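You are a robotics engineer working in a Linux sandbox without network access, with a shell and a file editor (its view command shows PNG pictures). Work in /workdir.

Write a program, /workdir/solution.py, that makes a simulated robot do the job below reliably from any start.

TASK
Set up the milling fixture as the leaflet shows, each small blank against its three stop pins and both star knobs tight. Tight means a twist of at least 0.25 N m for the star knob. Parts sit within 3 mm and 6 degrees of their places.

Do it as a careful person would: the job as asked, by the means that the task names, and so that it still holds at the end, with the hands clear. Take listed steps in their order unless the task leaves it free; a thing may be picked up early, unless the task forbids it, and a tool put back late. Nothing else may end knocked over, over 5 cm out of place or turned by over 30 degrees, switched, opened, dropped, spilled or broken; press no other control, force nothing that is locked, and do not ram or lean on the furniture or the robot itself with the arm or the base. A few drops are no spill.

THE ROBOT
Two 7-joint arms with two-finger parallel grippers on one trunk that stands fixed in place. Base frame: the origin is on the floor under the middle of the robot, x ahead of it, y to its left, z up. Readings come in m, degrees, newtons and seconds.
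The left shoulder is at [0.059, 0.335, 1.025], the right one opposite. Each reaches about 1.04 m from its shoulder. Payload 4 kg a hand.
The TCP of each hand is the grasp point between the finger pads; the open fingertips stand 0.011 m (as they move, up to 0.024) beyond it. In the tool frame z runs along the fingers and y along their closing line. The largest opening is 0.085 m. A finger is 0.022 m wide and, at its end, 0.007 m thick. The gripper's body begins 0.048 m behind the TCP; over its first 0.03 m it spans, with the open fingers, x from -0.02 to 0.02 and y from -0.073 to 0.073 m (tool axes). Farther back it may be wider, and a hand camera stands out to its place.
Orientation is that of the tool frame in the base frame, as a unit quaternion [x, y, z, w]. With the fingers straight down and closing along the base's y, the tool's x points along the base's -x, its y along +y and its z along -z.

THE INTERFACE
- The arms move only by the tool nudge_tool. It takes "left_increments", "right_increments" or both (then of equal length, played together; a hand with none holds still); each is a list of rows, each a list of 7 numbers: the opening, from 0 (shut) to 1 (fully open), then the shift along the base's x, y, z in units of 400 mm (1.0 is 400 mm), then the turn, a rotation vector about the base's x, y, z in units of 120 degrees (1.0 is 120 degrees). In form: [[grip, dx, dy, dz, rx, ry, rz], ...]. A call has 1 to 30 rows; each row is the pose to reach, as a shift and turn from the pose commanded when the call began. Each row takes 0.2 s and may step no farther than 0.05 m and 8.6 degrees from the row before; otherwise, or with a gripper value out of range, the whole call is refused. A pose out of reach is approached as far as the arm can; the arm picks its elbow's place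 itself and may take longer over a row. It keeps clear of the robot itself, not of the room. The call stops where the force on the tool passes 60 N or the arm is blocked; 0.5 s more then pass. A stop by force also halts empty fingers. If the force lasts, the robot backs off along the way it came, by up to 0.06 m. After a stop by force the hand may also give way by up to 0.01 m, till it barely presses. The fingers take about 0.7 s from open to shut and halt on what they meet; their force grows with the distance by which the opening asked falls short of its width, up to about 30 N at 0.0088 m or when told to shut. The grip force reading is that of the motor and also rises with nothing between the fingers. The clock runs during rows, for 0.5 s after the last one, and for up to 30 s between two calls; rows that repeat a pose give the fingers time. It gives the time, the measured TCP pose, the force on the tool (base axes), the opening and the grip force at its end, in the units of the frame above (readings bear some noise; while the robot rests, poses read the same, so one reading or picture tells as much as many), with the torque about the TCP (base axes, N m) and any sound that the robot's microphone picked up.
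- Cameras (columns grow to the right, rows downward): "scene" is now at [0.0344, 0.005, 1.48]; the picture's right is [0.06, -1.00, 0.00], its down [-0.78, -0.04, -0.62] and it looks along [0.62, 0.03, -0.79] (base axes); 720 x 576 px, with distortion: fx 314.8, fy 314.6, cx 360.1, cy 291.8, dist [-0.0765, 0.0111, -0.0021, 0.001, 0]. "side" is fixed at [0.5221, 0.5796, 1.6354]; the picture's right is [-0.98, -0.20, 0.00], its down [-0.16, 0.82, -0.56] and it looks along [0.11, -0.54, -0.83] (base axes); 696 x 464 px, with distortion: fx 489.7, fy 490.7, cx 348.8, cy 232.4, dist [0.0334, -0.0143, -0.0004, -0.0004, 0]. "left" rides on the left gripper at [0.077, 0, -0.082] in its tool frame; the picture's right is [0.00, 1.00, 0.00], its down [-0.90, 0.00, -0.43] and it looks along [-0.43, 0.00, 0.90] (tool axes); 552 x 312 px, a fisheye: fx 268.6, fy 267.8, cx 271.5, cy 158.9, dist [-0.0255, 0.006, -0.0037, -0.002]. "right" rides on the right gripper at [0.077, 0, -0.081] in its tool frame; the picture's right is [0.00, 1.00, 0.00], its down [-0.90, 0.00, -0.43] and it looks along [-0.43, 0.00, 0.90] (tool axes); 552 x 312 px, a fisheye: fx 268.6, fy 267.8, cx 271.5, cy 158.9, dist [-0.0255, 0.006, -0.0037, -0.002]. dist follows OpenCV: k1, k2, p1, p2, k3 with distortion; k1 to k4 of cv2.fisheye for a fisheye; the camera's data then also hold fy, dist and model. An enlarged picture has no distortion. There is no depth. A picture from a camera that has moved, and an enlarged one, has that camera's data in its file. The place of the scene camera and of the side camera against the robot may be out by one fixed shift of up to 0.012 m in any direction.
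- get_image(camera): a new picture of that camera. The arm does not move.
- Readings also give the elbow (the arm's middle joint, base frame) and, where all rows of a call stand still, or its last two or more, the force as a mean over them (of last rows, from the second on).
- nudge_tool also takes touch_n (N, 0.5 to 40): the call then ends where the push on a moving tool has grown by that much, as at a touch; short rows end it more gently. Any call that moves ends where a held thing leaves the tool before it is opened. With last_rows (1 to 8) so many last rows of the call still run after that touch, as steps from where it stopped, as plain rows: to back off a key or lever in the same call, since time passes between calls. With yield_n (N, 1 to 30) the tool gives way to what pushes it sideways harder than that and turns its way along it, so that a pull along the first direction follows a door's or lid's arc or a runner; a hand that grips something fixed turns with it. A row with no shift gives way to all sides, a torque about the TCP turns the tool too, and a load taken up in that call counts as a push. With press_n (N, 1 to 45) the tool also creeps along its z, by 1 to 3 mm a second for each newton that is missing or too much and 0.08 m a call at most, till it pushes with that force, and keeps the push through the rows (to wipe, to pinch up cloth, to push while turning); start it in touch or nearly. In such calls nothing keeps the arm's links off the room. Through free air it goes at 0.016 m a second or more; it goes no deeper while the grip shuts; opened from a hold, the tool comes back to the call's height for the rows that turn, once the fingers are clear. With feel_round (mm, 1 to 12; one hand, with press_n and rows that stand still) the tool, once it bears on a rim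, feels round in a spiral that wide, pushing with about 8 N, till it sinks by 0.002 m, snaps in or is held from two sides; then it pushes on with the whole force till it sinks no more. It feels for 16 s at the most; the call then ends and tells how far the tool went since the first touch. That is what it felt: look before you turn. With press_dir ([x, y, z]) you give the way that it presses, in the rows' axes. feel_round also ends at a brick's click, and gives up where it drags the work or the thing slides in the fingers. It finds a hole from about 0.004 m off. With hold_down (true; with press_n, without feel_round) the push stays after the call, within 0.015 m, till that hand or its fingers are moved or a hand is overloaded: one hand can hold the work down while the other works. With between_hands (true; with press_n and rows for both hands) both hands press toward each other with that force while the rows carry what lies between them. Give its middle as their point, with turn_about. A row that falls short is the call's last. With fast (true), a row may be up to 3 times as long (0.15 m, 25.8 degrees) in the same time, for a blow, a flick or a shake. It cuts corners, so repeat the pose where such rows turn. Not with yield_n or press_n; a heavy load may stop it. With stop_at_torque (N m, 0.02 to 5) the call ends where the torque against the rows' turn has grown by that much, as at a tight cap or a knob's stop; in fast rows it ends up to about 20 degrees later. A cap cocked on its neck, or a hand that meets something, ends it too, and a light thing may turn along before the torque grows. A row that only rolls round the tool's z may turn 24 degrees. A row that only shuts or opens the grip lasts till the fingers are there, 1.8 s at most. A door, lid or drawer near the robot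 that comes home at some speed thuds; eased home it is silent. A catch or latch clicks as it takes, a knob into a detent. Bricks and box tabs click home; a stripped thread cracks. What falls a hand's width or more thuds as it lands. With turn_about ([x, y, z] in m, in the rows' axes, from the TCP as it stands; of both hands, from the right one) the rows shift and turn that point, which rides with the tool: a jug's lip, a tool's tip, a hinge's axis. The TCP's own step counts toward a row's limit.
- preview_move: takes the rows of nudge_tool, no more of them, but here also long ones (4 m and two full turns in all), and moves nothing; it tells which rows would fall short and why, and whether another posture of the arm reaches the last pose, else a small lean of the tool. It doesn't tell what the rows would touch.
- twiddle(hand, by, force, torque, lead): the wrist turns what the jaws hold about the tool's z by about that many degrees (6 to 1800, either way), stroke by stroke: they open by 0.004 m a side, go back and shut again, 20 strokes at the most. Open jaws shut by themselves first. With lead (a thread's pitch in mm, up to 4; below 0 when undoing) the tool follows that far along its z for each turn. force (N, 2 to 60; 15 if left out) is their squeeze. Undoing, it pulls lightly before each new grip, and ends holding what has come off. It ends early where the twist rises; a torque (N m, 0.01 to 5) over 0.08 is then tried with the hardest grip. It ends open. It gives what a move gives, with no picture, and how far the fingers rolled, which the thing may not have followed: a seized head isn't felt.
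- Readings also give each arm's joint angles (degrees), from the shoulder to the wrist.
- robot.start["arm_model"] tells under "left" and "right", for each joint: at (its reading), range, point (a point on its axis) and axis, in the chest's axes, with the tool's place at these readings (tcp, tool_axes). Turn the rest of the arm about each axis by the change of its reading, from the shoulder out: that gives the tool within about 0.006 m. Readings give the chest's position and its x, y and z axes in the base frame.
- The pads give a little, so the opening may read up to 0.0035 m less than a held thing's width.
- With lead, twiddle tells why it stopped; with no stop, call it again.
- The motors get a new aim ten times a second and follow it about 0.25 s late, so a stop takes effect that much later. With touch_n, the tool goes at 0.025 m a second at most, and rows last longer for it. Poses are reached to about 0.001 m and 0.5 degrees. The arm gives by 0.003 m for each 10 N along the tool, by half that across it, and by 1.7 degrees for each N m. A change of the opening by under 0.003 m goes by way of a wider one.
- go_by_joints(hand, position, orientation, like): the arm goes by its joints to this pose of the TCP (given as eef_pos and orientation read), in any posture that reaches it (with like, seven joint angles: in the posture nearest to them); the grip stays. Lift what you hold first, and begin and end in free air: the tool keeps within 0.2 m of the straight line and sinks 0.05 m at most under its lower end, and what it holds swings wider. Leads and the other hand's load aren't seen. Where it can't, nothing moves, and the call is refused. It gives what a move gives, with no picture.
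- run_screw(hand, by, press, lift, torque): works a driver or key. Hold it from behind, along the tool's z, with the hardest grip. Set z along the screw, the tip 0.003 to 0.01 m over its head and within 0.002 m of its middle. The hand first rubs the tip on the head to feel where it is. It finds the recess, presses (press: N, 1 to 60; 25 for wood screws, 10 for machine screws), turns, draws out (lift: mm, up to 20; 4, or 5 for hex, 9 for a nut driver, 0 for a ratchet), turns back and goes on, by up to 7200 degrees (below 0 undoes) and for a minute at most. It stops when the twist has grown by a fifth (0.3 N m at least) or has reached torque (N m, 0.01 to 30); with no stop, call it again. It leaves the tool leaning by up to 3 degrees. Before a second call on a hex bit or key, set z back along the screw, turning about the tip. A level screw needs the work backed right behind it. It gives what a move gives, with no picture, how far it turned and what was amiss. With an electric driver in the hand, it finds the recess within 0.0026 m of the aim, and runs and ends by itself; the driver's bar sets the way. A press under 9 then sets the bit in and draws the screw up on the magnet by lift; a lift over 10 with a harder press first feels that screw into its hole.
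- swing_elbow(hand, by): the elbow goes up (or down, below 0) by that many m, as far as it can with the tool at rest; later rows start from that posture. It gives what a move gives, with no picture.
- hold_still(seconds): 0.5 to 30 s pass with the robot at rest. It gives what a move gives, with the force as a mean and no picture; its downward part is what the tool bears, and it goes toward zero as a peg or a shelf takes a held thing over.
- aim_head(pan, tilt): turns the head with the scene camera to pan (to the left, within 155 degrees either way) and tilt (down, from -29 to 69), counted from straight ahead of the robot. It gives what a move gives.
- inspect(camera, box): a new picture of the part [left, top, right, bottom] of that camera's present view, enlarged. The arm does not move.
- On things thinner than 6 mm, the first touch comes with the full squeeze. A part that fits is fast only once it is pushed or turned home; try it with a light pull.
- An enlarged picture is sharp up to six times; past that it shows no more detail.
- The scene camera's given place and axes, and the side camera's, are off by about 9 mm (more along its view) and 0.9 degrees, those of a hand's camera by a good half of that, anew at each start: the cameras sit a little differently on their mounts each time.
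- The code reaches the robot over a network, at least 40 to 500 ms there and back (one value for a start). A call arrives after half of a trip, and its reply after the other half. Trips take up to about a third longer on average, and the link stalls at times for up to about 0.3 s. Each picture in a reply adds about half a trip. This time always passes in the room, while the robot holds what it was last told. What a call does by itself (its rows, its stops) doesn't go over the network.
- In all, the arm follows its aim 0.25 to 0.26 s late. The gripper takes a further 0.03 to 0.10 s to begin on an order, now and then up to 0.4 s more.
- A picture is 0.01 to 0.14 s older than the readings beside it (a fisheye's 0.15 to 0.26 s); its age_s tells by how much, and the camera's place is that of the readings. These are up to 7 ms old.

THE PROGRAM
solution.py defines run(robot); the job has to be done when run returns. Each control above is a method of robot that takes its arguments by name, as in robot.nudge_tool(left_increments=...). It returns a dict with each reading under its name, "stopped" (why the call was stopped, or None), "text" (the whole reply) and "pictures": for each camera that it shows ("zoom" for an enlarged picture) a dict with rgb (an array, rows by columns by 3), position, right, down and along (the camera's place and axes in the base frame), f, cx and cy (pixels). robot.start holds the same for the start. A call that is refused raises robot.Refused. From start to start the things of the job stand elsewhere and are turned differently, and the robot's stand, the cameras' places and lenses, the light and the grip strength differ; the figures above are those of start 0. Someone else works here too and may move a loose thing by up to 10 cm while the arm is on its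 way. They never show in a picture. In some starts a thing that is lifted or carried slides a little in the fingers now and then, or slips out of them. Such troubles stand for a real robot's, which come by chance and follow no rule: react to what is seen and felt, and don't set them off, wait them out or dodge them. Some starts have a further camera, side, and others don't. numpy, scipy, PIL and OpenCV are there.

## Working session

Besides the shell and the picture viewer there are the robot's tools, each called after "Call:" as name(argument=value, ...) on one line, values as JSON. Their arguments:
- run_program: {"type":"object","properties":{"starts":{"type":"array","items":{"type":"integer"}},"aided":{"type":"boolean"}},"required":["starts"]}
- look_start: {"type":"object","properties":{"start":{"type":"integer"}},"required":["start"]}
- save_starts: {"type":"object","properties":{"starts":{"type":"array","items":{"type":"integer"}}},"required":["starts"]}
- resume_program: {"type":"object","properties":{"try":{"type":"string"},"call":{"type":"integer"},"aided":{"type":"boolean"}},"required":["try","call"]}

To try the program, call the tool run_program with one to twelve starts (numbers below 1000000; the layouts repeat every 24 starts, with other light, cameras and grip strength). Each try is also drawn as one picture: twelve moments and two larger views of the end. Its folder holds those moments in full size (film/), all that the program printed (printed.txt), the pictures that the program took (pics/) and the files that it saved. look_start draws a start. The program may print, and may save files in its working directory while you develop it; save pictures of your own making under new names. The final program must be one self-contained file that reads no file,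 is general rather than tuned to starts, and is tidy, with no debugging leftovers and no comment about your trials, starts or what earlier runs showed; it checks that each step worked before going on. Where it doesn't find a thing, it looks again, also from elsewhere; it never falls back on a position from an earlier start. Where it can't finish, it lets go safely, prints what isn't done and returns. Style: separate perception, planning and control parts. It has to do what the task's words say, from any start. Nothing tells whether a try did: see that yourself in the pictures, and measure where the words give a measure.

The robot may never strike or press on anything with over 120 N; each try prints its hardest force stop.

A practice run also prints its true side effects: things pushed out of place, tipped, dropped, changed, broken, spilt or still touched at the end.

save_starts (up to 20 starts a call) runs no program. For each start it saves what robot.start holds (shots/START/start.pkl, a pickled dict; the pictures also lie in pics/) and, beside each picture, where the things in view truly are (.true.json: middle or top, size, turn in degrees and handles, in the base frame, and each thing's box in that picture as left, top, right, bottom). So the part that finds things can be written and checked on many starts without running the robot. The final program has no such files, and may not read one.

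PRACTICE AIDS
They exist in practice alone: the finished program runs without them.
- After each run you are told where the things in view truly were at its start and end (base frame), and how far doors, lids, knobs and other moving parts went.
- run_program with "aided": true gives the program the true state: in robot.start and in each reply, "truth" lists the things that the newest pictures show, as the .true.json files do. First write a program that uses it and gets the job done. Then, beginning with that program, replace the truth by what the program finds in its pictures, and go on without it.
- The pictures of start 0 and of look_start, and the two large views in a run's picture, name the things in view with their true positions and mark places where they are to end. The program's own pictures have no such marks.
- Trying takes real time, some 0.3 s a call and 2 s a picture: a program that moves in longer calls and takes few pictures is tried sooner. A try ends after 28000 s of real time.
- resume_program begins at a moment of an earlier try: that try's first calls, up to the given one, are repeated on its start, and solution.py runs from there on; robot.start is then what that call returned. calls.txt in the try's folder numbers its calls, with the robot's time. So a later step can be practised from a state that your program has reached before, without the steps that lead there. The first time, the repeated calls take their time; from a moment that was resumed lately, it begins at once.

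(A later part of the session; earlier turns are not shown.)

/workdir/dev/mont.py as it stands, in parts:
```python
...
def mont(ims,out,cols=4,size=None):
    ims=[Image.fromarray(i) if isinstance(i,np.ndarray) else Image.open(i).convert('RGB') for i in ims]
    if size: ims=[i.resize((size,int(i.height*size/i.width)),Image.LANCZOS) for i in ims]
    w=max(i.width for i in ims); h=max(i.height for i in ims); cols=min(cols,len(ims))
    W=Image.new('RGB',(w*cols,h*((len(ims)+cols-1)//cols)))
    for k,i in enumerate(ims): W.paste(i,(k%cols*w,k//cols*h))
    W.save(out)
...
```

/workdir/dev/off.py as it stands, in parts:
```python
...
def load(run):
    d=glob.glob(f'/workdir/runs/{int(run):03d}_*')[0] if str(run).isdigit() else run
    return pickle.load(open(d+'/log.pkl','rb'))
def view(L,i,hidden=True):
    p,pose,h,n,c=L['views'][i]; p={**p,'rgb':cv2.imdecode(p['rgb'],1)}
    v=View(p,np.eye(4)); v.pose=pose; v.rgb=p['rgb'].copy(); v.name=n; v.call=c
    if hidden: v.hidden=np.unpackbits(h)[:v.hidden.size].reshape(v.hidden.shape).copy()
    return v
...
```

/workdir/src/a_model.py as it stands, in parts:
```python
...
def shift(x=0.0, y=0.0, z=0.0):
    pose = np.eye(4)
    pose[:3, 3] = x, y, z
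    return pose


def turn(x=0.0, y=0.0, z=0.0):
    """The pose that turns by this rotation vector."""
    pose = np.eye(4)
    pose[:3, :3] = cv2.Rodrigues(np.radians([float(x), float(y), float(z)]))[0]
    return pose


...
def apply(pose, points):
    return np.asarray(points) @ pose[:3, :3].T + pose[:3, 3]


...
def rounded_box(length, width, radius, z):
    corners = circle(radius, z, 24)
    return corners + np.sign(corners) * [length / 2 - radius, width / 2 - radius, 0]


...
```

```bash
cd /workdir; cat src/c_planning.py src/d_control.py
```

```text
# ======================================================================================================
# Planning: grips, reach and paths
# ======================================================================================================

SHOULDERS = {'left': np.array([60.0, 335.0, 1025.0]), 'right': np.array([60.0, -335.0, 1025.0])}
WRIST_ON_TOOL = np.array([0.0, 0.0, -309.5])
WRIST_REACH = 728.0
PARKED = {'left': shift(500, 450, 1000) @ leaning(15, 15), 'right': shift(500, -450, 1000) @ leaning(-15, 15)}
PARKED_JOINTS = [-15.0, 13.0, 0.0, 102.0, 0.0, 50.0, 0.0]


def inward(side):
    """The sign of the azimuths that point from this arm's side toward the middle."""
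    return -1 if side == 'left' else 1


def viewing_pose(target, azimuth, lean, distance):
    """The tool pose at which the hand camera looks straight at the target."""
    return shift(*target) @ leaning(azimuth, lean) @ shift(*-(CAMERA_ON_TOOL + distance * CAMERA_AXIS))


def calibration_poses(side, plate):
    """Views of the plate that differ enough to tell every error of the camera's mount apart."""
    return [viewing_pose(origin(plate) + [ahead, inward(side) * across, 0], inward(side) * azimuth, lean, distance)
            for azimuth, lean, distance, ahead, across in
            [(0, 25, 260, 15, -70), (80, 30, 235, 0, 10), (25, 10, 235, -40, 0), (10, 28, 260, 15, 70),
             (-30, 33, 240, 15, 0), (20, 40, 240, 25, 0)]]


@dataclass(frozen=True)
class Grasp:
    """How the fingers take a kind of part."""
    width: float                # between the pads
    low: float                  # height of the pads' lowest corner over the part's resting face
    ahead: tuple                # choices for how far the fingertips stand ahead of the part's middle
    azimuths: tuple             # choices for the direction of the tool's lean, in the part's frame
    entry: float                # height over its place at which the part meets its hole, pins or stud


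ALL_ROUND = tuple(range(0, 360, 15))
GRASPS = {BUTTON: Grasp(16, 1.3, (5.5,), ALL_ROUND, 11.5),
          PIN: Grasp(12, 10, (5,), ALL_ROUND, 11.5),
          BLANK: Grasp(44, 4, (6, 12, 0), (0, 180), 17),
          CLAMP: Grasp(24, 2.5, (4, -8), (0, 180), 26.5),
          WASHER: Grasp(26, -3, (4,), ALL_ROUND, 12.5),
          KNOB: Grasp(36, 13, (4,), tuple(range(18, 378, 36)), 7.5)}
LEANS = (22, 15, 29, 36, 43)
LEAST_CLEARANCE = 1.5
LOBE_EXCESS = 2.8               # a knob's lobe stands this much farther out than the flat opposite


@dataclass
class Transfer:
    """A part's way from where it lies to where it belongs."""
    side: str
    part: Thing
    grip: np.ndarray            # the tool's pose in the part's frame
    opening: float              # of the fingers, as they come down round the part
    target: np.ndarray          # the part's pose at its place
    cost: float


def grip_on(kind, azimuth, lean, ahead):
    """The tool's pose in the frame of a standing part."""
    grasp = GRASPS[kind]
    aside = LOBE_EXCESS / 2 * np.cos(np.radians(5 * (azimuth + 90))) if kind is KNOB else 0.0
    tips = shift(ahead, aside, grasp.low + PAD_HALF_WIDTH * np.sin(np.radians(lean)))
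    return turn(z=azimuth) @ tips @ leaning(0, lean) @ shift(z=-fingertip(grasp.width))


def clearance(points, obstacles):
    """The least distance from the points to any of the obstacles, up to 30 mm."""
    low, high = points.min(axis=0), points.max(axis=0)
    least = 30.0
    for thing in obstacles:
        gap = np.linalg.norm((origin(thing.pose).clip(low, high) - origin(thing.pose))[:2])
        if gap < np.hypot(thing.kind.length, thing.kind.width) / 2 + least:
            near = points[points[:, 2] < thing.top + least]
            least = distance_to(thing, near).min(initial=least)
    return least


def strain(side, tool):
    """How awkward a tool pose is for an arm; infinite where it is out of reach."""
    wrist = apply(tool, WRIST_ON_TOOL) - SHOULDERS[side]
    twist = abs(wrap(heading(tool) - np.degrees(np.arctan2(wrist[1], wrist[0]))))
    stretch = max(np.linalg.norm(wrist), np.linalg.norm(wrist + [0, 0, 60])) - WRIST_REACH
    if stretch > 0 or twist > 115:
        return np.inf
    return (twist / 70) ** 2 + max(0.0, 1 + stretch / 25) + max(0.0, inward(side) * wrist[1] - 350) / 100


def pose_cost(side, tool, opening, obstacles):
    """The strain of a tool pose, plus a price for coming near to things."""
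    cost = strain(side, tool)
    if np.isfinite(cost):
        room = clearance(apply(tool, gripper_points(opening)), obstacles)
        cost += np.inf if room < LEAST_CLEARANCE else 0.1 * max(0.0, 9 - room) ** 2
    return cost


def beside(pose, obstacles, low=0.0):
    """The obstacles that fingers can meet at a part with this pose: those higher than its support."""
    return [thing for thing in obstacles if thing.top > pose[2, 3] + min(low, 1.0)]


def plan_transfer(parts, goal, obstacles):
    """The easiest way to bring one of the parts to the goal, or None if there is none."""
    kind, grasp = goal.kind, GRASPS[goal.kind]
    opening = grasp.width + 7
    best = None
    for side, lean, ahead in itertools.product(SHOULDERS, LEANS, grasp.ahead):
        def easiest(pose, azimuths, others):
            return min((pose_cost(side, pose @ grip_on(kind, azimuth, lean, ahead), opening, others), azimuth)
                       for azimuth in azimuths)

        cost, at_goal = easiest(goal.pose, ALL_ROUND if kind is KNOB else grasp.azimuths, beside(goal.pose, obstacles))
        cost += ((lean - LEANS[0]) / 12) ** 2 + 0.5 * grasp.ahead.index(ahead)
        for part in parts:
            if cost >= (best.cost if best else np.inf):
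                break
            others = beside(part.pose, [thing for thing in obstacles if thing is not part], grasp.low)
            more, at_part = easiest(part.pose, grasp.azimuths, others)
            if cost + more < (best.cost if best else np.inf):
                grip = grip_on(kind, at_part, lean, ahead)
                room = clearance(apply(part.pose @ grip, gripper_points(opening)), others)
                best = Transfer(side, part, grip, opening + round(np.clip(room - 3.5, 0, 9)),
                                goal.pose @ turn(z=at_goal - at_part), cost + more)
    return best


def plan_path(start, end, points, obstacles):
    """Waypoints up, across and down, as low as keeps these points of the tool's frame well clear."""
    offset, rotation = difference(start, end)
    shares = np.linspace(0, 1, int(np.linalg.norm(offset) / 12 + np.linalg.norm(rotation) / 10) + 2)
    lowest = min(start[2, 3], end[2, 3])
    for level in np.arange(lowest, lowest + 200, 10):
        first, last = (raised(pose, max(0.0, level - pose[2, 3])) for pose in (start, end))
        if all(clearance(apply(blend(first, last, share), points), obstacles) > 14 for share in shares):
            break
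    return [first, last, end]


# ======================================================================================================
# Control: the arms and the cameras
# ======================================================================================================

class Slipped(Trouble):
    """The held part has left the fingers."""


class Arm:
    """One arm, moved by absolute poses. The robot takes increments, so its aim is tracked here."""

    def __init__(self, robot, side):
        self.robot, self.side = robot, side
        self.reading = robot.start
        self.aim = self.pose
        self.opening = FULL_OPENING

    def read(self, name):
        return np.array(self.reading[f'{self.side}_{name}'], float)

    @property
    def pose(self):
        pose = shift(*self.read('eef_pos') * 1000)
        pose[:3, :3] = Rotation.from_quat(self.read('orientation')).as_matrix()
        return pose

    @property
    def width(self):
        return float(self.read('gripper_width')) * 1000

    @property
    def force(self):
        return self.read('mean force' if f'{self.side}_mean force' in self.reading else 'force')

    def twist_about(self, point):
        """The torque on the tool, in N m, about the upright line through a point."""
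        lever = (origin(self.pose) - point) / 1000
        return self.read('wrist_torque')[2] + np.cross(lever, self.force)[2]

    def move(self, *waypoints, opening=None, step=35.0, rest=1, **options):
        """Goes through the waypoints on straight lines. Returns False if something stopped it."""
        if opening is not None:
            self.opening = opening
        poses = [self.aim]
        for waypoint in waypoints:
            start = poses[-1]
            offset, rotation = difference(start, waypoint)
            count = int(np.ceil(max(np.linalg.norm(offset) / step, np.linalg.norm(rotation) / 8.2) - 1e-3))
            poses += [blend(start, waypoint, (k + 1) / count) for k in range(count)]
        poses = poses[1:] + poses[-1:] * rest
        return all(self.play(poses[first:first + 30], options) for first in range(0, len(poses), 30))

    def settle(self, pose, within=0.7):
        """Makes up for what the arm is still off a nearby pose."""
        for _ in range(3):
            offset, rotation = difference(self.pose, pose)
            if np.abs(offset).max() < within and np.abs(rotation).max() < 1.0:
                break
            self.move(shift(*0.8 * offset) @ turn_about(origin(self.aim), 0.5 * rotation) @ self.aim, step=10.0)
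            if np.linalg.norm(self.force) > 3:
                break

    def straighten(self):
        """At the parking place, brings a drifted elbow back up and out of the scene camera's view."""
        if np.abs(self.read('joint angles') - PARKED_JOINTS).max() > 15:
            pose = PARKED[self.side]
            try:
                self.reading = self.robot.go_by_joints(
                    hand=self.side, position=(origin(pose) / 1000).tolist(), like=PARKED_JOINTS,
                    orientation=Rotation.from_matrix(pose[:3, :3]).as_quat().tolist())
            except self.robot.Refused:
                self.reading = self.robot.swing_elbow(hand=self.side, by=0.2)
            self.aim = self.pose

    def play(self, poses, options):
        rows = []
        for pose in poses:
            offset, rotation = difference(self.aim, pose)
            rows.append([self.opening / FULL_OPENING, *(offset / 400).tolist(), *(rotation / 120).tolist()])
        self.reading = self.robot.nudge_tool(**{f'{self.side}_increments': rows}, **options)
        if self.reading['stopped'] or 'out of reach' in self.reading['text']:
            self.aim = self.pose
            return False
        offset, rotation = difference(poses[-1], self.pose)
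        if np.linalg.norm(self.force) > 2.5:
            self.aim = poses[-1]
        elif np.abs(offset).max() > 3.5 or np.abs(rotation).max() > 1.5:
            self.aim = self.pose
        else:
            self.aim = blend(poses[-1], self.pose, 0.15)
        return True


class Cameras:
    """Takes enlarged pictures and corrects their poses by what is known of each camera's mount."""

    def __init__(self, robot):
        self.robot = robot
        self.lenses = dict(robot.start['pictures'])
        self.mounts = {name: np.eye(4) for name in self.lenses}

    def enlarge(self, name, directions):
        """A picture of the box that holds these directions, given in the camera's frame."""
        lens = self.lenses[name]
        matrix = np.array([[lens['f'], 0, lens['cx']], [0, lens.get('fy', lens['f']), lens['cy']], [0, 0, 1]])
        model = cv2.fisheye if lens.get('model') == 'fisheye' else cv2
        pixels = model.projectPoints(np.array(directions, float).reshape(1, -1, 3), np.zeros(3), np.zeros(3),
                                     matrix, np.array(lens.get('dist', np.zeros(4)), float))[0].reshape(-1, 2)
        size = np.array(lens['rgb'].shape[1::-1])
        low = pixels.min(axis=0).clip(0, size - 40)
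        high = pixels.max(axis=0).clip(low + 40, size)
        reply = self.robot.inspect(camera=name, box=[int(value) for value in (*low, *high)])
        return View(reply['pictures']['zoom'], self.mounts[name])

    def scene(self, low, high, z):
        """The scene camera's picture of a level rectangle."""
        corners = [(x, y, z) for x in (low[0], high[0]) for y in (low[1], high[1])]
        camera = View(self.lenses['scene'], self.mounts['scene']).pose
        return self.enlarge('scene', apply(inverse(camera), corners))

    def hand(self, arm, target, radius):
        """A hand camera's picture of a ball round the target, with the fingers marked as hiding."""
        offset = apply(inverse(arm.pose), target) - CAMERA_ON_TOOL
        right = np.array([0.0, 1.0, 0.0])
        middle = np.array([right, np.cross(CAMERA_AXIS, right), CAMERA_AXIS]) @ offset
        view = self.enlarge(arm.side, middle + circle(radius, 0, 16))
        for block, low, high in gripper_blocks(round(arm.width))[:11]:
            view.hide(apply(arm.pose, [(x, *corner) for corner in block for x in (low, high)]))
        return view


class Hand:
    """What one arm and its camera can do with a part."""

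    def __init__(self, arm, cameras):
        self.arm, self.cameras = arm, cameras
        self.held = None            # the part between the fingers, with its pose in the tool frame

    def travel(self, pose, obstacles, opening=None):
        """Goes over the obstacles to a pose in free air."""
        arm = self.arm
        points = gripper_points(round(max(arm.width, opening or 0)))[::3]
        if self.held:
            points = np.r_[points, self.held.points()]
        arrived = arm.move(*plan_path(arm.aim, pose, points, obstacles), opening=opening, rest=2)
        self.check_hold()
        if not arrived and 'left the tool' in arm.reading['text']:
            arrived = arm.move(*plan_path(arm.aim, pose, points, obstacles), rest=2)
            self.check_hold()
        if not arrived and np.linalg.norm(difference(arm.pose, pose)[0]) > 5:
            raise Trouble(f'the {arm.side} hand was stopped on its way')

    def check_hold(self):
        if self.held and self.arm.width < 4:
            self.held = None
            raise Slipped('a part slipped out of the fingers')

    def look(self, thing, reach, obstacles=()):
        """Where a thing stands, within reach of where it is expected; None if it is not there."""
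        kind = thing.kind
        view = self.cameras.hand(self.arm, apply(thing.pose, [0, 0, kind.height / 2]), kind.length / 2 + reach + 12)
        pose, support = locate(view, thing, reach, 36.0 if kind is KNOB else 6.0)
        return pose if support > 0.6 else None

    def pick(self, transfer, obstacles):
        arm, part = self.arm, transfer.part
        above = part.kind.height + 15
        self.travel(raised(part.pose @ transfer.grip, above), obstacles, transfer.opening)
        seen = self.look(part, 7.0)
        if seen is None:
            raise Trouble(f'the {part.kind.name} is not where it was')
        part.pose = seen
        tool = part.pose @ transfer.grip
        arm.move(raised(tool, above - 8), tool, step=5.0, touch_n=5.0)
        if arm.pose[2, 3] > tool[2, 3] + 3:
            raise Trouble(f'the fingers met something beside the {part.kind.name}')
        arm.settle(tool)
        arm.move(opening=0.0, rest=3)
        if abs(arm.width - GRASPS[part.kind].width) > 4:
            raise Trouble(f'the fingers missed the {part.kind.name}')
        held = inverse(transfer.grip)
        held[[0, 2], 3] = (inverse(arm.pose) @ part.pose)[[0, 2], 3]
        self.held = Thing(part.kind, held)
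        arm.move(raised(arm.aim, part.kind.shank + 8), step=6.0)
        self.check_hold()

    def bring(self, target, obstacles):
        """Carries the held part to just over where it enters its place."""
        arm, kind = self.arm, self.held.kind
        over = raised(target, GRASPS[kind].entry + 10)
        self.travel(over @ inverse(self.held.pose), obstacles)
        view = self.cameras.hand(arm, apply(over, [0, 0, kind.height / 2]), kind.length / 2 + 15)
        locate_in_hand(view, arm.pose, self.held)
        entry = raised(over, -7) @ inverse(self.held.pose)
        arm.move(entry, step=4.0, touch_n=4.0)
        arm.settle(entry)

    def lower(self, height, touch=5.0):
        """Lowers the held part until it is at this height or bears on something. Returns how far it is short."""
        arm = self.arm
        arm.move(raised(arm.aim, height - (arm.pose @ self.held.pose)[2, 3]), step=2.5, rest=2, touch_n=touch)
        self.check_hold()
        return (arm.pose @ self.held.pose)[2, 3] - height

    def release(self):
        arm = self.arm
        arm.move(opening=arm.width + 7, rest=3)
        self.held = None

    def screw_down(self, place):
        """Turns the held knob, which bears on its stud, down to its place and tight, a lobe each stroke."""
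        arm = self.arm
        axis = origin(place)
        seated = shift(*axis - origin(arm.pose @ self.held.pose)) @ arm.pose

        def arc(start, end):
            angles = np.linspace(start, end, int(abs(end - start) / 8.1) + 2)[1:]
            return [raised(turn_about(axis, (0, 0, angle)) @ seated, height) for angle in angles]

        self.held = None
        height, angle, twists = GRASPS[KNOB].entry, 0.0, [0.0] * 3
        for stroke in range(70):
            if angle < -30:
                arm.move(opening=GRASPS[KNOB].width + 12, rest=2)
                arm.move(*arc(angle, angle + KNOB.period))
                arm.move(opening=0.0, rest=2)
                angle += KNOB.period
            height = max(1.0, height - THREAD_PITCH * KNOB.period / 360)
            if max(twists[-2:]) > 0.1:
                arm.move(*arc(angle, angle - 7), rest=3)
            else:
                press = {'press_n': 3.0, 'press_dir': [0, 0, -1]} if stroke < 3 else {}
                if not arm.move(*arc(angle, -KNOB.period / 2), rest=2, stop_at_torque=0.35, **press):
                    twists.append(0.15)
            angle = wrap(heading(arm.pose) - heading(seated))
            twists.append(arm.twist_about(axis))
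            if np.mean(twists[-3:]) > TIGHT and min(twists[-3:]) > 0.25:
                return
        raise Trouble('the star knob did not come tight')

    def rise(self, height):
        self.arm.move(raised(self.arm.aim, height), step=12.0, rest=2)
```

```bash
cd /workdir; cat src/e_job.py; cat dev/show.py dev/surv.py dev/plan_test.py dev/tr.sh dev/mont.py; ls runs
```

```text
# ======================================================================================================
# The job
# ======================================================================================================

class Job:
    def __init__(self, robot):
        self.arms = {side: Arm(robot, side) for side in SHOULDERS}
        self.cameras = Cameras(robot)
        self.hands = {side: Hand(arm, self.cameras) for side, arm in self.arms.items()}
        self.plate = None
        self.loose = []
        self.placed = []

    def obstacles(self):
        return fixture_things(self.plate) + self.loose + self.placed

    def park(self, side):
        arm = self.arms[side]
        if np.linalg.norm(difference(arm.pose, PARKED[side])[0]) > 20:
            self.hands[side].travel(PARKED[side], self.obstacles())
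            arm.straighten()

    def turn_hands_round(self):
        """Brings the hand cameras to the far side, where they look down on a leaning hand's work."""
        for side, arm in self.arms.items():
            halfway = shift(*(origin(arm.pose) + origin(PARKED[side])) / 2) @ leaning(90 * inward(side), 0)
            if not arm.move(halfway, PARKED[side]):
                raise Trouble(f'the {side} hand could not be turned round')
            arm.straighten()

    def measure_plate(self):
        """Finds the plate, and calibrates all cameras on its rings."""
        low, high, z = (450, -350), (1000, 400), 765
        plate = find_plate(self.cameras.scene(low, high, z), low, high, z)
        if plate is None:
            raise Trouble('the fixture plate was not found')
        sightings = []
        for side, arm in self.arms.items():
            for pose in calibration_poses(side, plate):
                arm.move(pose, rest=3)
                view = self.cameras.hand(arm, origin(plate), 115)
                rough = find_plate(view, plate[:2, 3] - 140, plate[:2, 3] + 140, plate[2, 3])
                rings, pixels = find_rings(view, rough) if rough is not None else ([], [])
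                if len(rings) >= 5:
                    sightings.append((side, view, rings, pixels))
            arm.move(PARKED[side])
            arm.straighten()
            plate, mounts, misfit = calibrate_hands(sightings, plate)
            self.cameras.mounts.update(mounts)
        self.plate = plate
        view = self.cameras.scene(plate[:2, 3] - 110, plate[:2, 3] + 110, plate[2, 3])
        rings, pixels = find_rings(view, find_plate(view, plate[:2, 3] - 140, plate[:2, 3] + 140, plate[2, 3]))
        self.cameras.mounts['scene'] = calibrate_fixed_camera(view, apply(plate, rings), pixels)

    def survey(self):
        low, high = work_area(self.plate)
        middle, bench = self.plate[1, 3], self.plate[2, 3] - PLATE_THICKNESS
        views = [self.cameras.scene(low, (high[0], middle + 70), bench),
                 self.cameras.scene((low[0], middle - 70), high, bench)]
        self.loose = Survey(views, self.plate).things

    def fit(self, goal):
        for _ in range(3):
            try:
                return self.attempt(goal)
            except Trouble as trouble:
                print(trouble)
                if 'no way' in str(trouble): return
                for side, hand in self.hands.items():
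                    self.park(side)
                self.survey()

    def attempt(self, goal):
        transfer = plan_transfer([thing for thing in self.loose if thing.kind is goal.kind], goal, self.obstacles())
        if transfer is None:
            raise Trouble(f'no way to take a {goal.kind.name}')
        for side in self.arms:
            if side != transfer.side:
                self.park(side)
        hand = self.hands[transfer.side]
        hand.pick(transfer, self.obstacles())
        self.loose.remove(transfer.part)
        if goal.kind is BLANK:
            toward = self.plate[:3, :3] @ [1, np.sign(apply(inverse(self.plate), origin(goal.pose))[1]), 0]
            hand.bring(shift(*-2.5 * toward) @ transfer.target, self.obstacles())
            hand.lower(goal.pose[2, 3] - 1, 3.0)
            hand.arm.move(shift(*3.5 * toward) @ hand.arm.aim, step=1.0, rest=3)
            hand.arm.move(hand.arm.pose, rest=3)
        else:
            hand.bring(transfer.target, self.obstacles())
            for touch in (6.0, 10.0, 12.0):
                if hand.lower(goal.pose[2, 3] + (4 if goal.kind is WASHER else -0.3), touch) < 1.5 or goal.kind is KNOB:
                    break
        if goal.kind is KNOB:
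            hand.screw_down(goal.pose)
        hand.release()
        hand.rise(goal.kind.height + 15)
        hand.look(goal, 4.0)
        self.placed.append(goal)


def run(robot):
    job = Job(robot)
    job.turn_hands_round()
    job.measure_plate()
    job.survey()
    for goal in leaflet_steps(job.plate):
        job.fit(goal)
"""show.py RUN size i j k ... : hand views with the located / held outline from the trace"""
from off import *
import re
d=glob.glob(f'/workdir/runs/{int(sys.argv[1]):03d}_*')[0] if sys.argv[1].isdigit() else '/workdir/runs/'+sys.argv[1]
L=load(d); T=open(d+'/trace.txt').read(); O=[]
known={k.name:k for k in vars(core).values() if isinstance(k,Kind)}
ids=[]
for a in sys.argv[3:]:
    p=a.split('-'); ids+=list(range(int(p[0]),int(p[-1])+1))
for i in ids:
    v=view(L,i)
    for m in re.finditer(rf'= locate\w* view{i} ([a-z ]+)<.*?-> \(?<(\S+) (\S+) (\S+) h(\S+)',T):
        if m[1] in known: draw(v,[Thing(known[m[1]],shift(*map(float,m.groups()[1:4]))@turn(z=float(m[5])))],r=1)
    t=L['tools'].get(i)
    if t and t[2]: draw(v,[Thing(known[t[2][0]],t[0]@t[2][4])],(0,255,0),1)
    edge_hidden(v); cv2.putText(v.rgb,str(i),(5,30),0,1,(255,255,0),2); O.append(v.rgb)
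s=int(sys.argv[2]); mont(O,'/tmp/m0.png',1500//s,s)
from off import *
O=[]
for r in sys.argv[1:]:
    r,_,i=r.partition(':'); L=load(r); i=int(i or -2)
    vs=[view(L,i,False),view(L,i+1,False)]
    S=Survey(vs,L['plate'])
    from collections import Counter
    print(r,f(L['plate']),dict(Counter(t.kind.name for t in S.things)))
    for v in vs: edge_hidden(v); O.append(draw(v,S.things))
mont(O,'/tmp/m0.png',2)
from off import *
import time
for r in sys.argv[1:]:
    L=load(r); vs=[view(L,14,False),view(L,15,False)]; plate=L['plate']; loose=Survey(vs,plate).things; placed=[]
    print(r)
    for g in leaflet_steps(plate):
        t0=time.time(); ob=fixture_things(plate)+loose+placed
        T=plan_transfer([t for t in loose if t.kind is g.kind],g,ob)
        if T is None: print('  NONE',g.kind.name); placed.append(g); continue
        a=T.part.pose@T.grip; b=T.target@T.grip
        loose.remove(T.part); t1=time.time(); ob.remove(T.part)
        P=plan_path(raised(a,20),raised(b,22),gripper_points(20)[::3],ob)
        print(f'  {g.kind.name:13s} {T.side:5s} cost {T.cost:.1f} open {T.opening} lean {np.degrees(np.arccos(-a[2,2])):.0f} az {heading(a):.0f} -> {heading(b):.0f} room {clearance(apply(b,gripper_points(GRASPS[g.kind].width+7)),beside(g.pose,ob)):.1f} z {P[0][2,3]:.0f} {t1-t0:.1f}s {time.time()-t1:.1f}s')
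        placed.append(g)
#!/bin/sh
# compact trace filter
sed "s/{'touch_n': \([0-9.]*\)}/tn\1/; s/{'press_n': \([0-9.]*\)[^}]*}/pr\1/; s/ t[0-9.]* \([lr]\) / \1/; s/  */ /g" | grep -v '>> bring\|>> lower' | cut -c1-${1:-220}
import sys,numpy as np
from PIL import Image
def mont(ims,out,cols=4,size=None):
    ims=[Image.fromarray(i) if isinstance(i,np.ndarray) else Image.open(i).convert('RGB') for i in ims]
    if size: ims=[i.resize((size,int(i.height*size/i.width)),Image.LANCZOS) for i in ims]
    w=max(i.width for i in ims); h=max(i.height for i in ims); cols=min(cols,len(ims))
    W=Image.new('RGB',(w*cols,h*((len(ims)+cols-1)//cols)))
    for k,i in enumerate(ims): W.paste(i,(k%cols*w,k//cols*h))
    W.save(out)
if __name__=='__main__': mont(sys.argv[4:],sys.argv[1],int(sys.argv[2]),int(sys.argv[3]))
002_start0
003_start0
004_start0
005_start0
006_start0
007_start0
008_start10
008_start11
008_start2
008_start4
008_start7
008_start8
009_start4
010_start4
011_start0
011_start1
011_start3
011_start5
011_start8
011_start9
012_start1
013_start1
014_start1
015_start0
015_start10
015_start11
015_start27
015_start28
015_start3
015_start4
015_start7
```

View /workdir/start0/pics/000_scene.png

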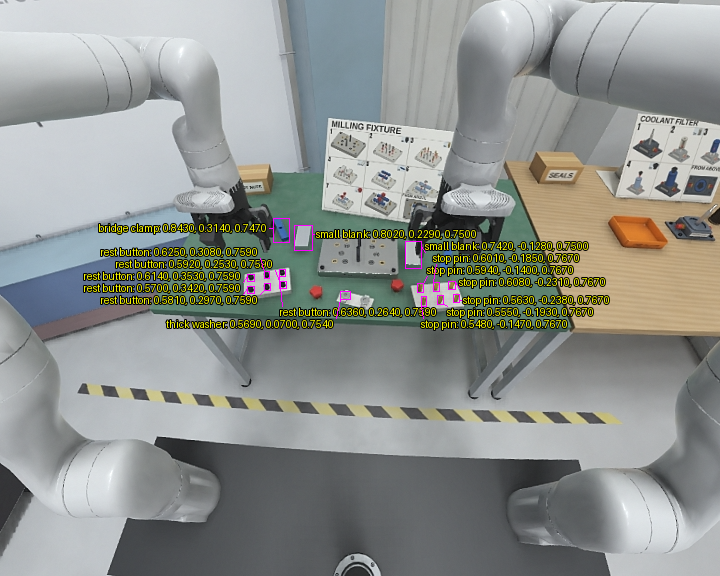

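```bash
cd /workdir; ls runs/015_start4 runs/015_start4/film | head -40; grep -n "survey\|!!" runs/015_start4/trace.txt | cut -c1-200; grep -n "survey\|!!" runs/015_start7/trace.txt | cut -c1-200;  grep -n "survey\|!!" runs/015_start11/trace.txt | cut -c1-600
```

```text
runs/015_start4:
calls.txt
film
film.png
log.pkl
pics
printed.txt
solution.py
trace.txt

runs/015_start4/film:
00_0s.png
01_38s.png
02_77s.png
03_119s.png
04_172s.png
05_246s.png
06_345s.png
07_479s.png
08_659s.png
09_770s.png
10_900s.png
11_1048s.png
40:>> survey
41:  survey (view14, view15) rack<594.2 291.5 740.7 h74.7 t0.0> rack<582.5 -203.1 740.7 h86.9 t0.0> star knob<616.3 122.8 740.7 h20.3 t0.0> star knob<625.9 24.4 740.7 h12.7 t0.0> bridge clamp<745.0 -2
82:!! bring Slipped a part slipped out of the fingers
85:>> survey
86:  survey (view20, view21) rack<594.2 291.4 740.7 h74.7 t0.0> rack<582.5 -203.0 740.7 h86.9 t0.0> star knob<616.3 122.8 740.7 h20.8 t0.0> star knob<625.9 24.5 740.7 h12.7 t0.0> bridge clamp<744.9 -2
39:>> survey
40:  survey (view14, view15) rack<662.9 333.0 740.0 h86.6 t0.0> rack<597.4 -208.5 740.0 h80.9 t0.0> star knob<572.8 152.1 740.0 h15.0 t0.0> star knob<629.9 -89.7 740.0 h-14.0 t0.0> bridge clamp<728.6 
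170:!! bring Slipped a part slipped out of the fingers
172:>> survey
173:  survey (view32, view33) rack<662.8 333.0 740.0 h86.6 t0.0> rack<597.5 -208.5 740.0 h80.9 t0.0> star knob<572.8 152.1 740.0 h15.1 t0.0> star knob<630.0 -89.7 740.0 h-14.1 t0.0> bridge clamp<728.6
698:!! screw_down Trouble the star knob did not come tight
701:>> survey
702:  survey (view72, view73) rack<662.8 333.1 740.0 h86.6 t0.0> rack<597.4 -208.3 740.0 h80.9 t0.0> star knob<572.8 152.1 740.0 h15.2 t0.0> washer tray<580.4 34.3 740.0 h59.4 t0.0> thick washer<565.6
810:!! screw_down Trouble the star knob did not come tight
813:>> survey
814:  survey (view76, view77) rack<662.9 333.0 740.0 h86.6 t0.0> rack<597.4 -208.4 740.0 h80.9 t0.0> star knob<876.9 -46.3 740.0 h11.8 t0.0> washer tray<580.4 34.2 740.0 h59.4 t0.0> thick washer<565.6
42:>> survey
43:  survey (view14, view15) rack<639.7 -213.7 740.6 h117.1 t0.0> rack<586.3 293.0 740.6 h98.4 t0.0> star knob<556.3 -46.4 740.6 h-26.5 t0.0> star knob<576.2 144.5 740.6 h-15.9 t0.0> bridge clamp<810.6 -276.5 740.6 h163.8 t0.0> bridge clamp<726.8 295.8 740.6 h2.9 t0.0> small blank<824.6 -161.8 740.6 h0.4 t0.0> small blank<729.5 210.9 740.6 h175.4 t0.0> washer tray<542.8 45.8 740.6 h88.7 t0.0> thick washer<542.1 16.8 752.6 h88.7 t0.0> thick washer<543.4 74.8 752.6 h88.7 t0.0> backdrop<969.7 143.4 740.6 h90.0 t0.0> 6 6
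377:!! pick Trouble the small blank is not where it was
379:>> survey
380:  survey (view56, view57) rack<639.6 -213.6 740.6 h117.0 t0.0> rack<586.1 293.4 740.6 h98.5 t0.0> star knob<556.3 -46.4 740.6 h-26.6 t0.0> star knob<576.2 144.5 740.6 h-16.4 t0.0> bridge clamp<810.7 -276.5 740.6 h163.8 t0.0> bridge clamp<726.8 295.8 740.6 h3.0 t0.0> small blank<920.1 -187.9 740.6 h2.1 t0.0> washer tray<542.8 45.9 740.6 h88.8 t0.0> thick washer<542.2 16.9 752.6 h88.8 t0.0> thick washer<543.4 74.9 752.6 h88.8 t0.0> backdrop<969.7 143.4 740.6 h90.0 t0.0> 0 0
```

```bash
cd /workdir/dev; python3 - <<'E'
from off import *
for r in ['015_start4','015_start7','015_start11','010_start4','015_start3']:
    L=load('../runs/'+r)
    print(r,[(i,v[4]) for i,v in enumerate(L['views']) if v[3]=='scene'])
E
```

```text
015_start4 [(0, 4), (13, 32), (14, 33), (15, 34), (20, 60), (21, 61)]
015_start7 [(0, 3), (13, 31), (14, 32), (15, 33), (32, 105), (33, 106), (72, 467), (73, 468), (76, 573), (77, 574)]
015_start11 [(0, 5), (13, 34), (14, 35), (15, 36), (56, 221), (57, 222)]
010_start4 [(0, 4), (13, 32), (14, 33), (15, 34), (18, 46), (19, 47), (40, 136), (41, 137), (42, 138), (43, 139), (44, 140), (45, 141)]
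015_start3 [(0, 4), (13, 33), (14, 34), (15, 35)]
```

```bash
cd /workdir/dev; python3 - <<'E'
from off import *
O=[]
for r,i in [('015_start4',20),('015_start7',32),('010_start4',18),('015_start11',56)]:
    L=load('../runs/'+r)
    j=i if r=='015_start11' else i+1
    v=view(L,j); print(v.rgb.shape); O.append(v.rgb)
mont(O,'/tmp/m0.png',2)
E
sed -n 685,720p ../runs/015_start7/trace.txt | ./tr.sh 200; grep -n "knob.*truth\|truth.*knob" ../runs/015_start7/trace.txt | tail -12
```

```text
(579, 720, 3)
(579, 720, 3)
(579, 720, 3)
(579, 720, 3)
452 r n4 g0 d[0.1 0.6 0. ] <751.6 39.3 855.6 h10.4 t22.1> F [ 0.9 -2.4 1.5] T [-0.17, -0.07, 0.26] w36.9/19 
453 r n4 g0 d[0.1 0.5 0. ] <752.2 40.4 855.3 h4.0 t22.0> F [ 1.2 -2.9 1.4] T [0.05, -0.01, 0.14] w37.2/20 
454 r n4 g0 d[0.2 0.5 0. ] <752.0 41.4 855.1 h-2.7 t22.1> F [ 0.9 -2.6 1.5] T [0.02, -0.02, 0.09] w36.8/19 
455 r n2 g48 d[0. 0. 0.] <751.5 42.9 855.5 h-2.7 t22.1> F [ 0.1 -0.4 0.1] T [0.01, 0.0, 0.0] w48.8/0 
456 r n11 g48 d[ 1.3 -5.6 0.1] <753.3 36.9 855.7 h69.5 t21.8> F [ 0. 0.7 -0.5] T [0.01, -0.02, 0.01] w48.6/0 
457 r n2 g0 d[0. 0. 0.] <754.6 35.8 855.9 h69.3 t21.8> F [ 1.4 -0.2 0.3] T [0.01, -0.06, -0.02] w36.4/19 
458 r n4 g0 d[-0.5 0.5 0. ] <753.9 36.9 855.8 h63.1 t22.0> F [4.9 0.9 0.1] T [-0.05, -0.13, 0.22] w35.5/20 
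459 r n4 g0 d[-0.3 0.4 0. ] <753.5 36.4 855.6 h57.0 t21.9> F [ 2.9 -1.5 0.6] T [-0.09, -0.18, 0.39] w36.0/19 
460 r n4 g0 d[-0.3 0.4 0. ] <754.1 37.3 855.6 h50.4 t21.9> F [ 6. 0.5 -0.1] T [-0.02, -0.08, 0.34] w37.0/20 
461 r n4 g0 d[-0.2 0.5 0. ] <753.6 36.7 855.6 h43.7 t21.8> F [ 4.7 -0.8 0.3] T [-0.03, -0.1, 0.2] w37.3/20 
462 r n4 g0 d[-0.2 0.5 0. ] <753.5 36.6 855.4 h37.0 t22.0> F [ 4.3 -1.8 0.2] T [0.1, 0.01, 0.19] w37.3/20 
463 r n4 g0 d[-0.1 0.5 0. ] <753.8 36.9 855.4 h30.0 t22.1> F [ 4.4 -1. 0.4] T [0.0, -0.06, -0.01] w36.4/20 
464 r n4 g0 d[-0.1 0.6 0. ] <752.5 37.5 855.4 h23.3 t22.0> F [ 1.9 -3.4 1.1] T [0.1, -0.03, 0.16] w36.4/20 
!! screw_down Trouble the star knob did not come tight
465 r n19 g0 d[-252. -490.1 144. ] <726.9 -12.0 870.8 h18.5 t21.8> F [ 1.6 -1.8 0.5] T [0.16, 0.17, 0.08] w0.0/16 q [27, 52, 1, 60, 2, 45, -9] STOP the held thing left the tool 
466 r n17 g0 d[-226.9 -438. 129.2] <497.1 -445.7 1002.3 h-14.7 t14.9> F [-0.6 -0.5 -0. ] T [-0.01, -0.02, 0.01] w0.0/16 q [-6, 12, 10, 103, -3, 49, 4] 
>> survey
 survey (view72, view73) rack<662.8 333.1 740.0 h86.6 t0.0> rack<597.4 -208.3 740.0 h80.9 t0.0> star knob<572.8 152.1 740.0 h15.2 t0.0> washer tray<580.4 34.3 740.0 h59.4 t0.0> thick washer<565.6 9.3 
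>> pick Transfer('left', star knob<572.8 152.1 740.0 h15.2 t0.0>, <-4.0 2.8 38.6 h-18.0 t22.0>, 52, <756.7 40.3 815.5 h-12.0 t0.0>, 0.11) [33]
469 l n13 g52 d[ 68.1 -296.3 -175.5] <566.6 155.1 825.9 h-2.7 t21.8> F [ 0.4 -0.3 -0.2] T [-0.03, 0.0, 0.0] w52.1/0 q [26, 35, 5, 109, 14, 15, -33] 
 = locate view74 star knob<572.8 152.1 740.0 h15.2 t0.0> 7.00 36.00 -> (<572.1 151.7 740.0 h14.9 t0.0>, 0.92) 0.1s
471 l n11 g52 d[ -0.4 -0.6 -46.2] tn5.0 <568.2 153.1 778.8 h-3.1 t21.8> F [-0.4 0.5 -0.1] T [0.01, -0.04, 0.02] w52.1/0 
472 l n2 g52 d[-0.6 0.2 -0.1] <566.9 154.0 778.4 h-3.3 t21.8> F [ 0.7 -1.2 0. ] T [-0.01, -0.01, 0.02] w52.1/0 
473 l n3 g0 d[0. 0. 0.] <567.0 154.1 778.5 h-3.3 t21.8> F [-0.1 0.1 0.2] T [0.03, -0.01, 0.01] w35.7/20 
474 l n3 g0 d[0. 0. 8.] <567.5 153.9 787.1 h-3.3 t21.8> F [ 0.3 -0.7 -0.3] T [0.01, 0.01, 0.01] w35.7/20 
475 l n13 g0 d[ 185.7 -109.5 84.9] <755.7 43.2 878.4 h-29.8 t22.4> F [-0.7 0.6 6.7] T [0.06, 0.04, 0.01] w35.7/20 q [14, 55, -14, 55, 11, 48, 2] 
 = locate_in_hand view75 <755.7 43.2 878.4 h-29.8 t22.4> star knob<-9.4 1.4 37.6 h-19.3 t22.0> -> (<-5.6 1.0 -0.2 h0.3 t10.8>, 0.23) 0.0s
477 l n3 g0 d[ 0. 0. -7.] tn4.0 <757.6 42.1 876.2 h-30.0 t22.9> F [-0.2 1. -0.2] T [-0.03, 0.03, 0.0] w35.7/20 STOP touch 
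478 l n3 g0 d[-3.8 1.7 -9.4] <756.2 42.1 876.1 h-30.1 t23.1> F [ 2.1 -0.5 8.2] T [0.0, 0.04, 0.02] w35.7/20 
479 l n12 g0 d[ 0. 0. -22.5] tn6.0 <756.1 42.1 875.8 h-30.1 t23.4> F [-0.2 0.7 0.2] T [-0.03, 0.01, -0.01] w35.7/20 STOP touch 
 = lower 815.24 6.00 -> 22.27 0.0s
>> screw_down <756.7 40.3 815.5 h0.0 t0.0>
480 l n7 g0 d[ -0.7 4.5 -14.8] {'stop_at_torque': 0.35, 'press_n': 3.0, 'press_dir': [0, 0, -1]} <756.7 46.1 875.5 h-66.0 t23.8> F [-0.3 -1.1 5. ] T [-0.05, -0.01, -0.02] w35.7/19 
481 l n2 g48 d[0. 0. 0.] <756.7 46.2 875.5 h-65.9 t23.8> F [-0.3 0.2 0.2] T [-0.01, -0.01, 0.0] w48.3/0 
```

View /tmp/m0.png

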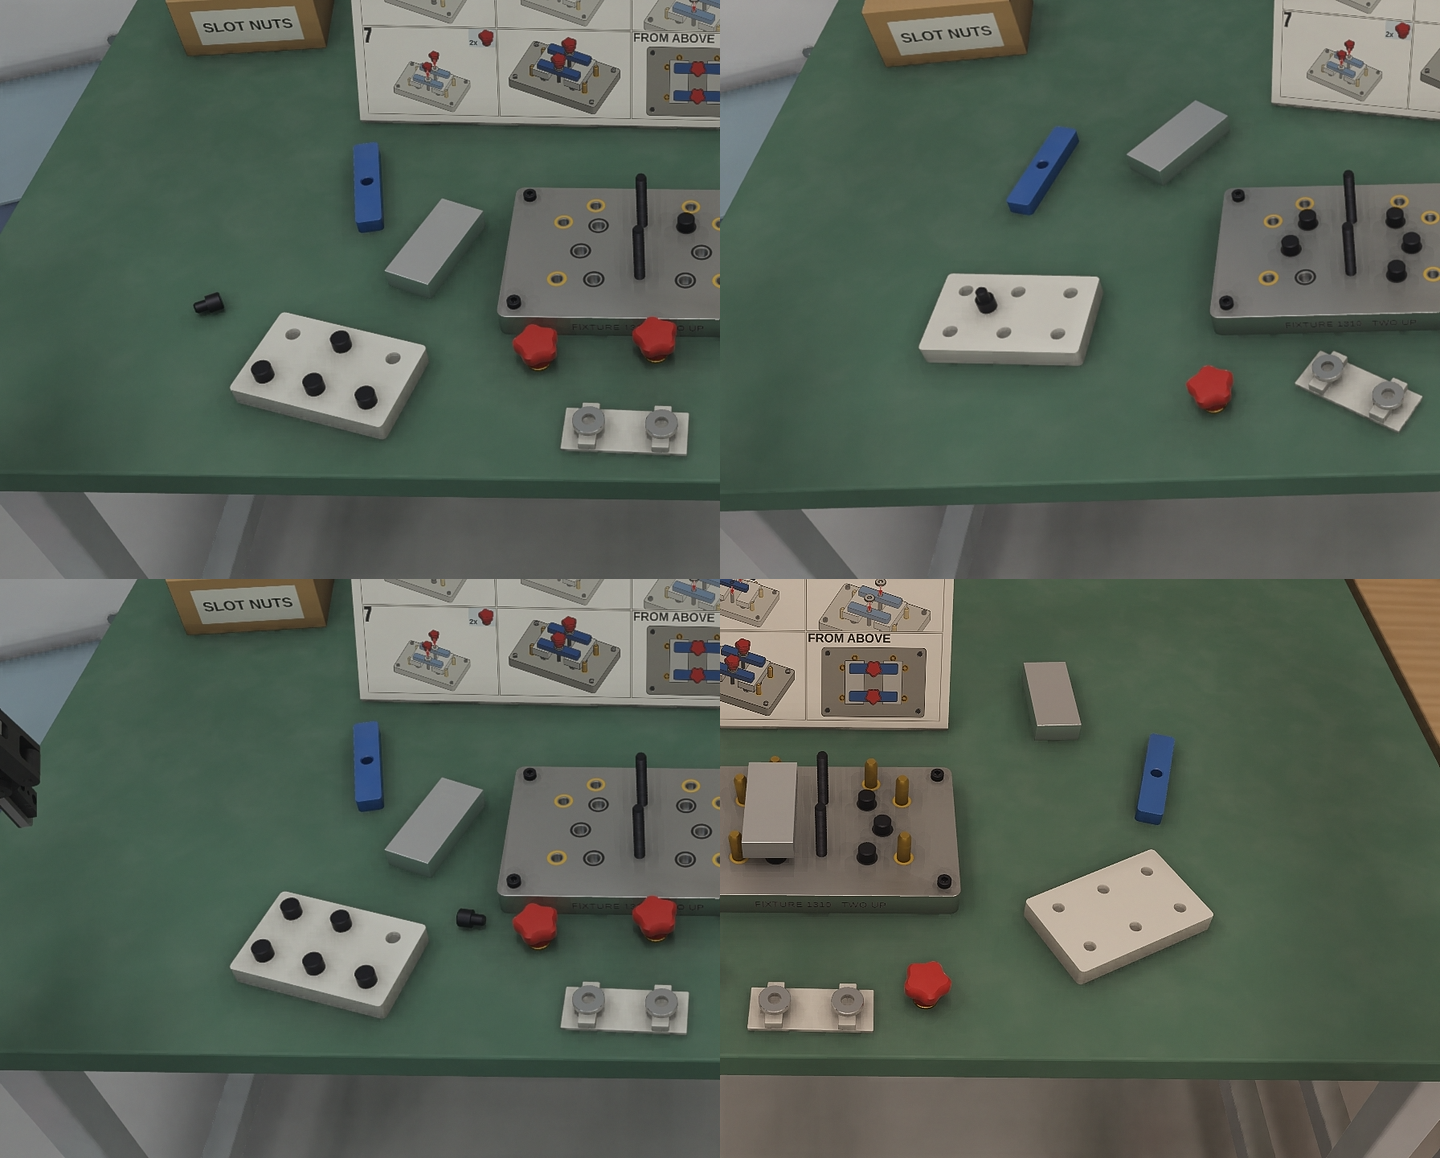

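```bash
cd /workdir/dev; ls ../shots; ls ../shots/2 ../shots/2/pics; python3 - <<'E'
from off import *
import json,glob
O=[]
for s in range(12):
    things={}
    for fn in glob.glob(f'../shots/{s}/pics/*.true.json'):
        d=json.load(open(fn)); d=d if isinstance(d,list) else d.get('things',d)
        for t in d: things[(t['name'],tuple(t['centre']))]=t
    im=np.full((330,500,3),255,np.uint8)
    P=lambda p:np.round(np.c_[(540-p[:,1])/2,(1100-p[:,0])/2]).astype('i4')
    cv2.polylines(im,[P(rounded_box(160,240,8,0)+[725,40,0])],True,(0,0,0))
    for (n,c),t in things.items():
        sz=np.array(t['size'])*1000
        col=(255,0,0) if 'knob' in n else (0,0,255) if 'clamp' in n else (0,160,0) if 'blank' in n else (128,128,128)
        cv2.polylines(im,[P(apply(shift(*np.array(c)*1000)@turn(z=t.get('yaw') or 0),rounded_box(sz[0],sz[1],.1,0)))],True,col)
    cv2.putText(im,str(s),(5,25),0,.8,(0,0,0),2); cv2.rectangle(im,(0,0),(499,329),(0,0,0)); O.append(im)
    if s==2: print(*things.values(),sep='\n')
mont(O,'/tmp/m0.png',3)
E
```

```text
0
1
10
11
2
3
4
5
6
7
8
9
../shots/2:
pics
start.pkl

../shots/2/pics:
000_left.json
000_left.png
000_left.true.json
000_right.json
000_right.png
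000_right.true.json
000_scene.json
000_scene.png
000_scene.true.json
000_side.json
000_side.png
000_side.true.json
{'name': 'rest button', 'centre': [0.577, 0.335, 0.759], 'size': [0.016, 0.016, 0.023], 'yaw': -82.0, 'tilt': 0, 'foot_top_z': [0.747, 0.77], 'box': [291, 143, 301, 154]}
{'name': 'rest button', 'centre': [0.583, 0.29, 0.759], 'size': [0.016, 0.016, 0.023], 'yaw': -82.0, 'tilt': 0, 'foot_top_z': [0.747, 0.77], 'box': [266, 147, 276, 158]}
{'name': 'rest button', 'centre': [0.59, 0.244, 0.759], 'size': [0.016, 0.016, 0.023], 'yaw': -82.0, 'tilt': 0, 'foot_top_z': [0.747, 0.77], 'box': [241, 151, 250, 160]}
{'name': 'rest button', 'centre': [0.622, 0.342, 0.759], 'size': [0.016, 0.016, 0.023], 'yaw': -82.0, 'tilt': 0, 'foot_top_z': [0.747, 0.77], 'box': [294, 166, 303, 176]}
{'name': 'rest button', 'centre': [0.629, 0.296, 0.759], 'size': [0.016, 0.016, 0.023], 'yaw': -82.0, 'tilt': 0, 'foot_top_z': [0.747, 0.77], 'box': [270, 170, 279, 179]}
{'name': 'rest button', 'centre': [0.635, 0.251, 0.759], 'size': [0.016, 0.016, 0.023], 'yaw': -82.0, 'tilt': 0, 'foot_top_z': [0.747, 0.77], 'box': [246, 172, 256, 183]}
{'name': 'stop pin', 'centre': [0.564, -0.178, 0.767], 'size': [0.012, 0.012, 0.04], 'yaw': -76.0, 'tilt': 0, 'foot_top_z': [0.747, 0.787], 'box': [59, 143, 69, 153]}
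{'name': 'stop pin', 'centre': [0.575, -0.223, 0.767], 'size': [0.012, 0.012, 0.04], 'yaw': -76.0, 'tilt': 0, 'foot_top_z': [0.747, 0.787], 'box': [48, 148, 58, 157]}
{'name': 'stop pin', 'centre': [0.586, -0.268, 0.767], 'size': [0.012, 0.012, 0.04], 'yaw': -76.0, 'tilt': 0, 'foot_top_z': [0.747, 0.787], 'box': [39, 153, 49, 162]}
{'name': 'stop pin', 'centre': [0.608, -0.167, 0.767], 'size': [0.012, 0.012, 0.04], 'yaw': -76.0, 'tilt': 0, 'foot_top_z': [0.747, 0.787], 'box': [67, 161, 77, 171]}
{'name': 'stop pin', 'centre': [0.62, -0.212, 0.767], 'size': [0.012, 0.012, 0.04], 'yaw': -76.0, 'tilt': 0, 'foot_top_z': [0.747, 0.787], 'box': [56, 165, 67, 174]}
{'name': 'stop pin', 'centre': [0.631, -0.256, 0.767], 'size': [0.012, 0.012, 0.04], 'yaw': -76.0, 'tilt': 0, 'foot_top_z': [0.747, 0.787], 'box': [47, 169, 57, 178]}
{'name': 'small blank', 'centre': [0.772, 0.183, 0.75], 'size': [0.044, 0.1, 0.02], 'yaw': -91.0, 'tilt': 0, 'foot_top_z': [0.74, 0.76], 'box': [211, 205, 236, 245]}
{'name': 'bridge clamp', 'centre': [0.766, 0.341, 0.747], 'size': [0.112, 0.024, 0.014], 'yaw': 30.0, 'tilt': 0, 'foot_top_z': [0.74, 0.754], 'box': [278, 203, 311, 243]}
{'name': 'thick washer', 'centre': [0.553, 0.047, 0.754], 'size': [0.026, 0.026, 0.005], 'yaw': -92.0, 'tilt': 0, 'foot_top_z': [0.752, 0.757], 'box': [140, 131, 153, 143]}
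{'name': 'small blank', 'centre': [0.773, -0.157, 0.75], 'size': [0.044, 0.1, 0.02], 'yaw': -105.0, 'tilt': 0, 'foot_top_z': [0.74, 0.76], 'box': [89, 198, 111, 237]}
```

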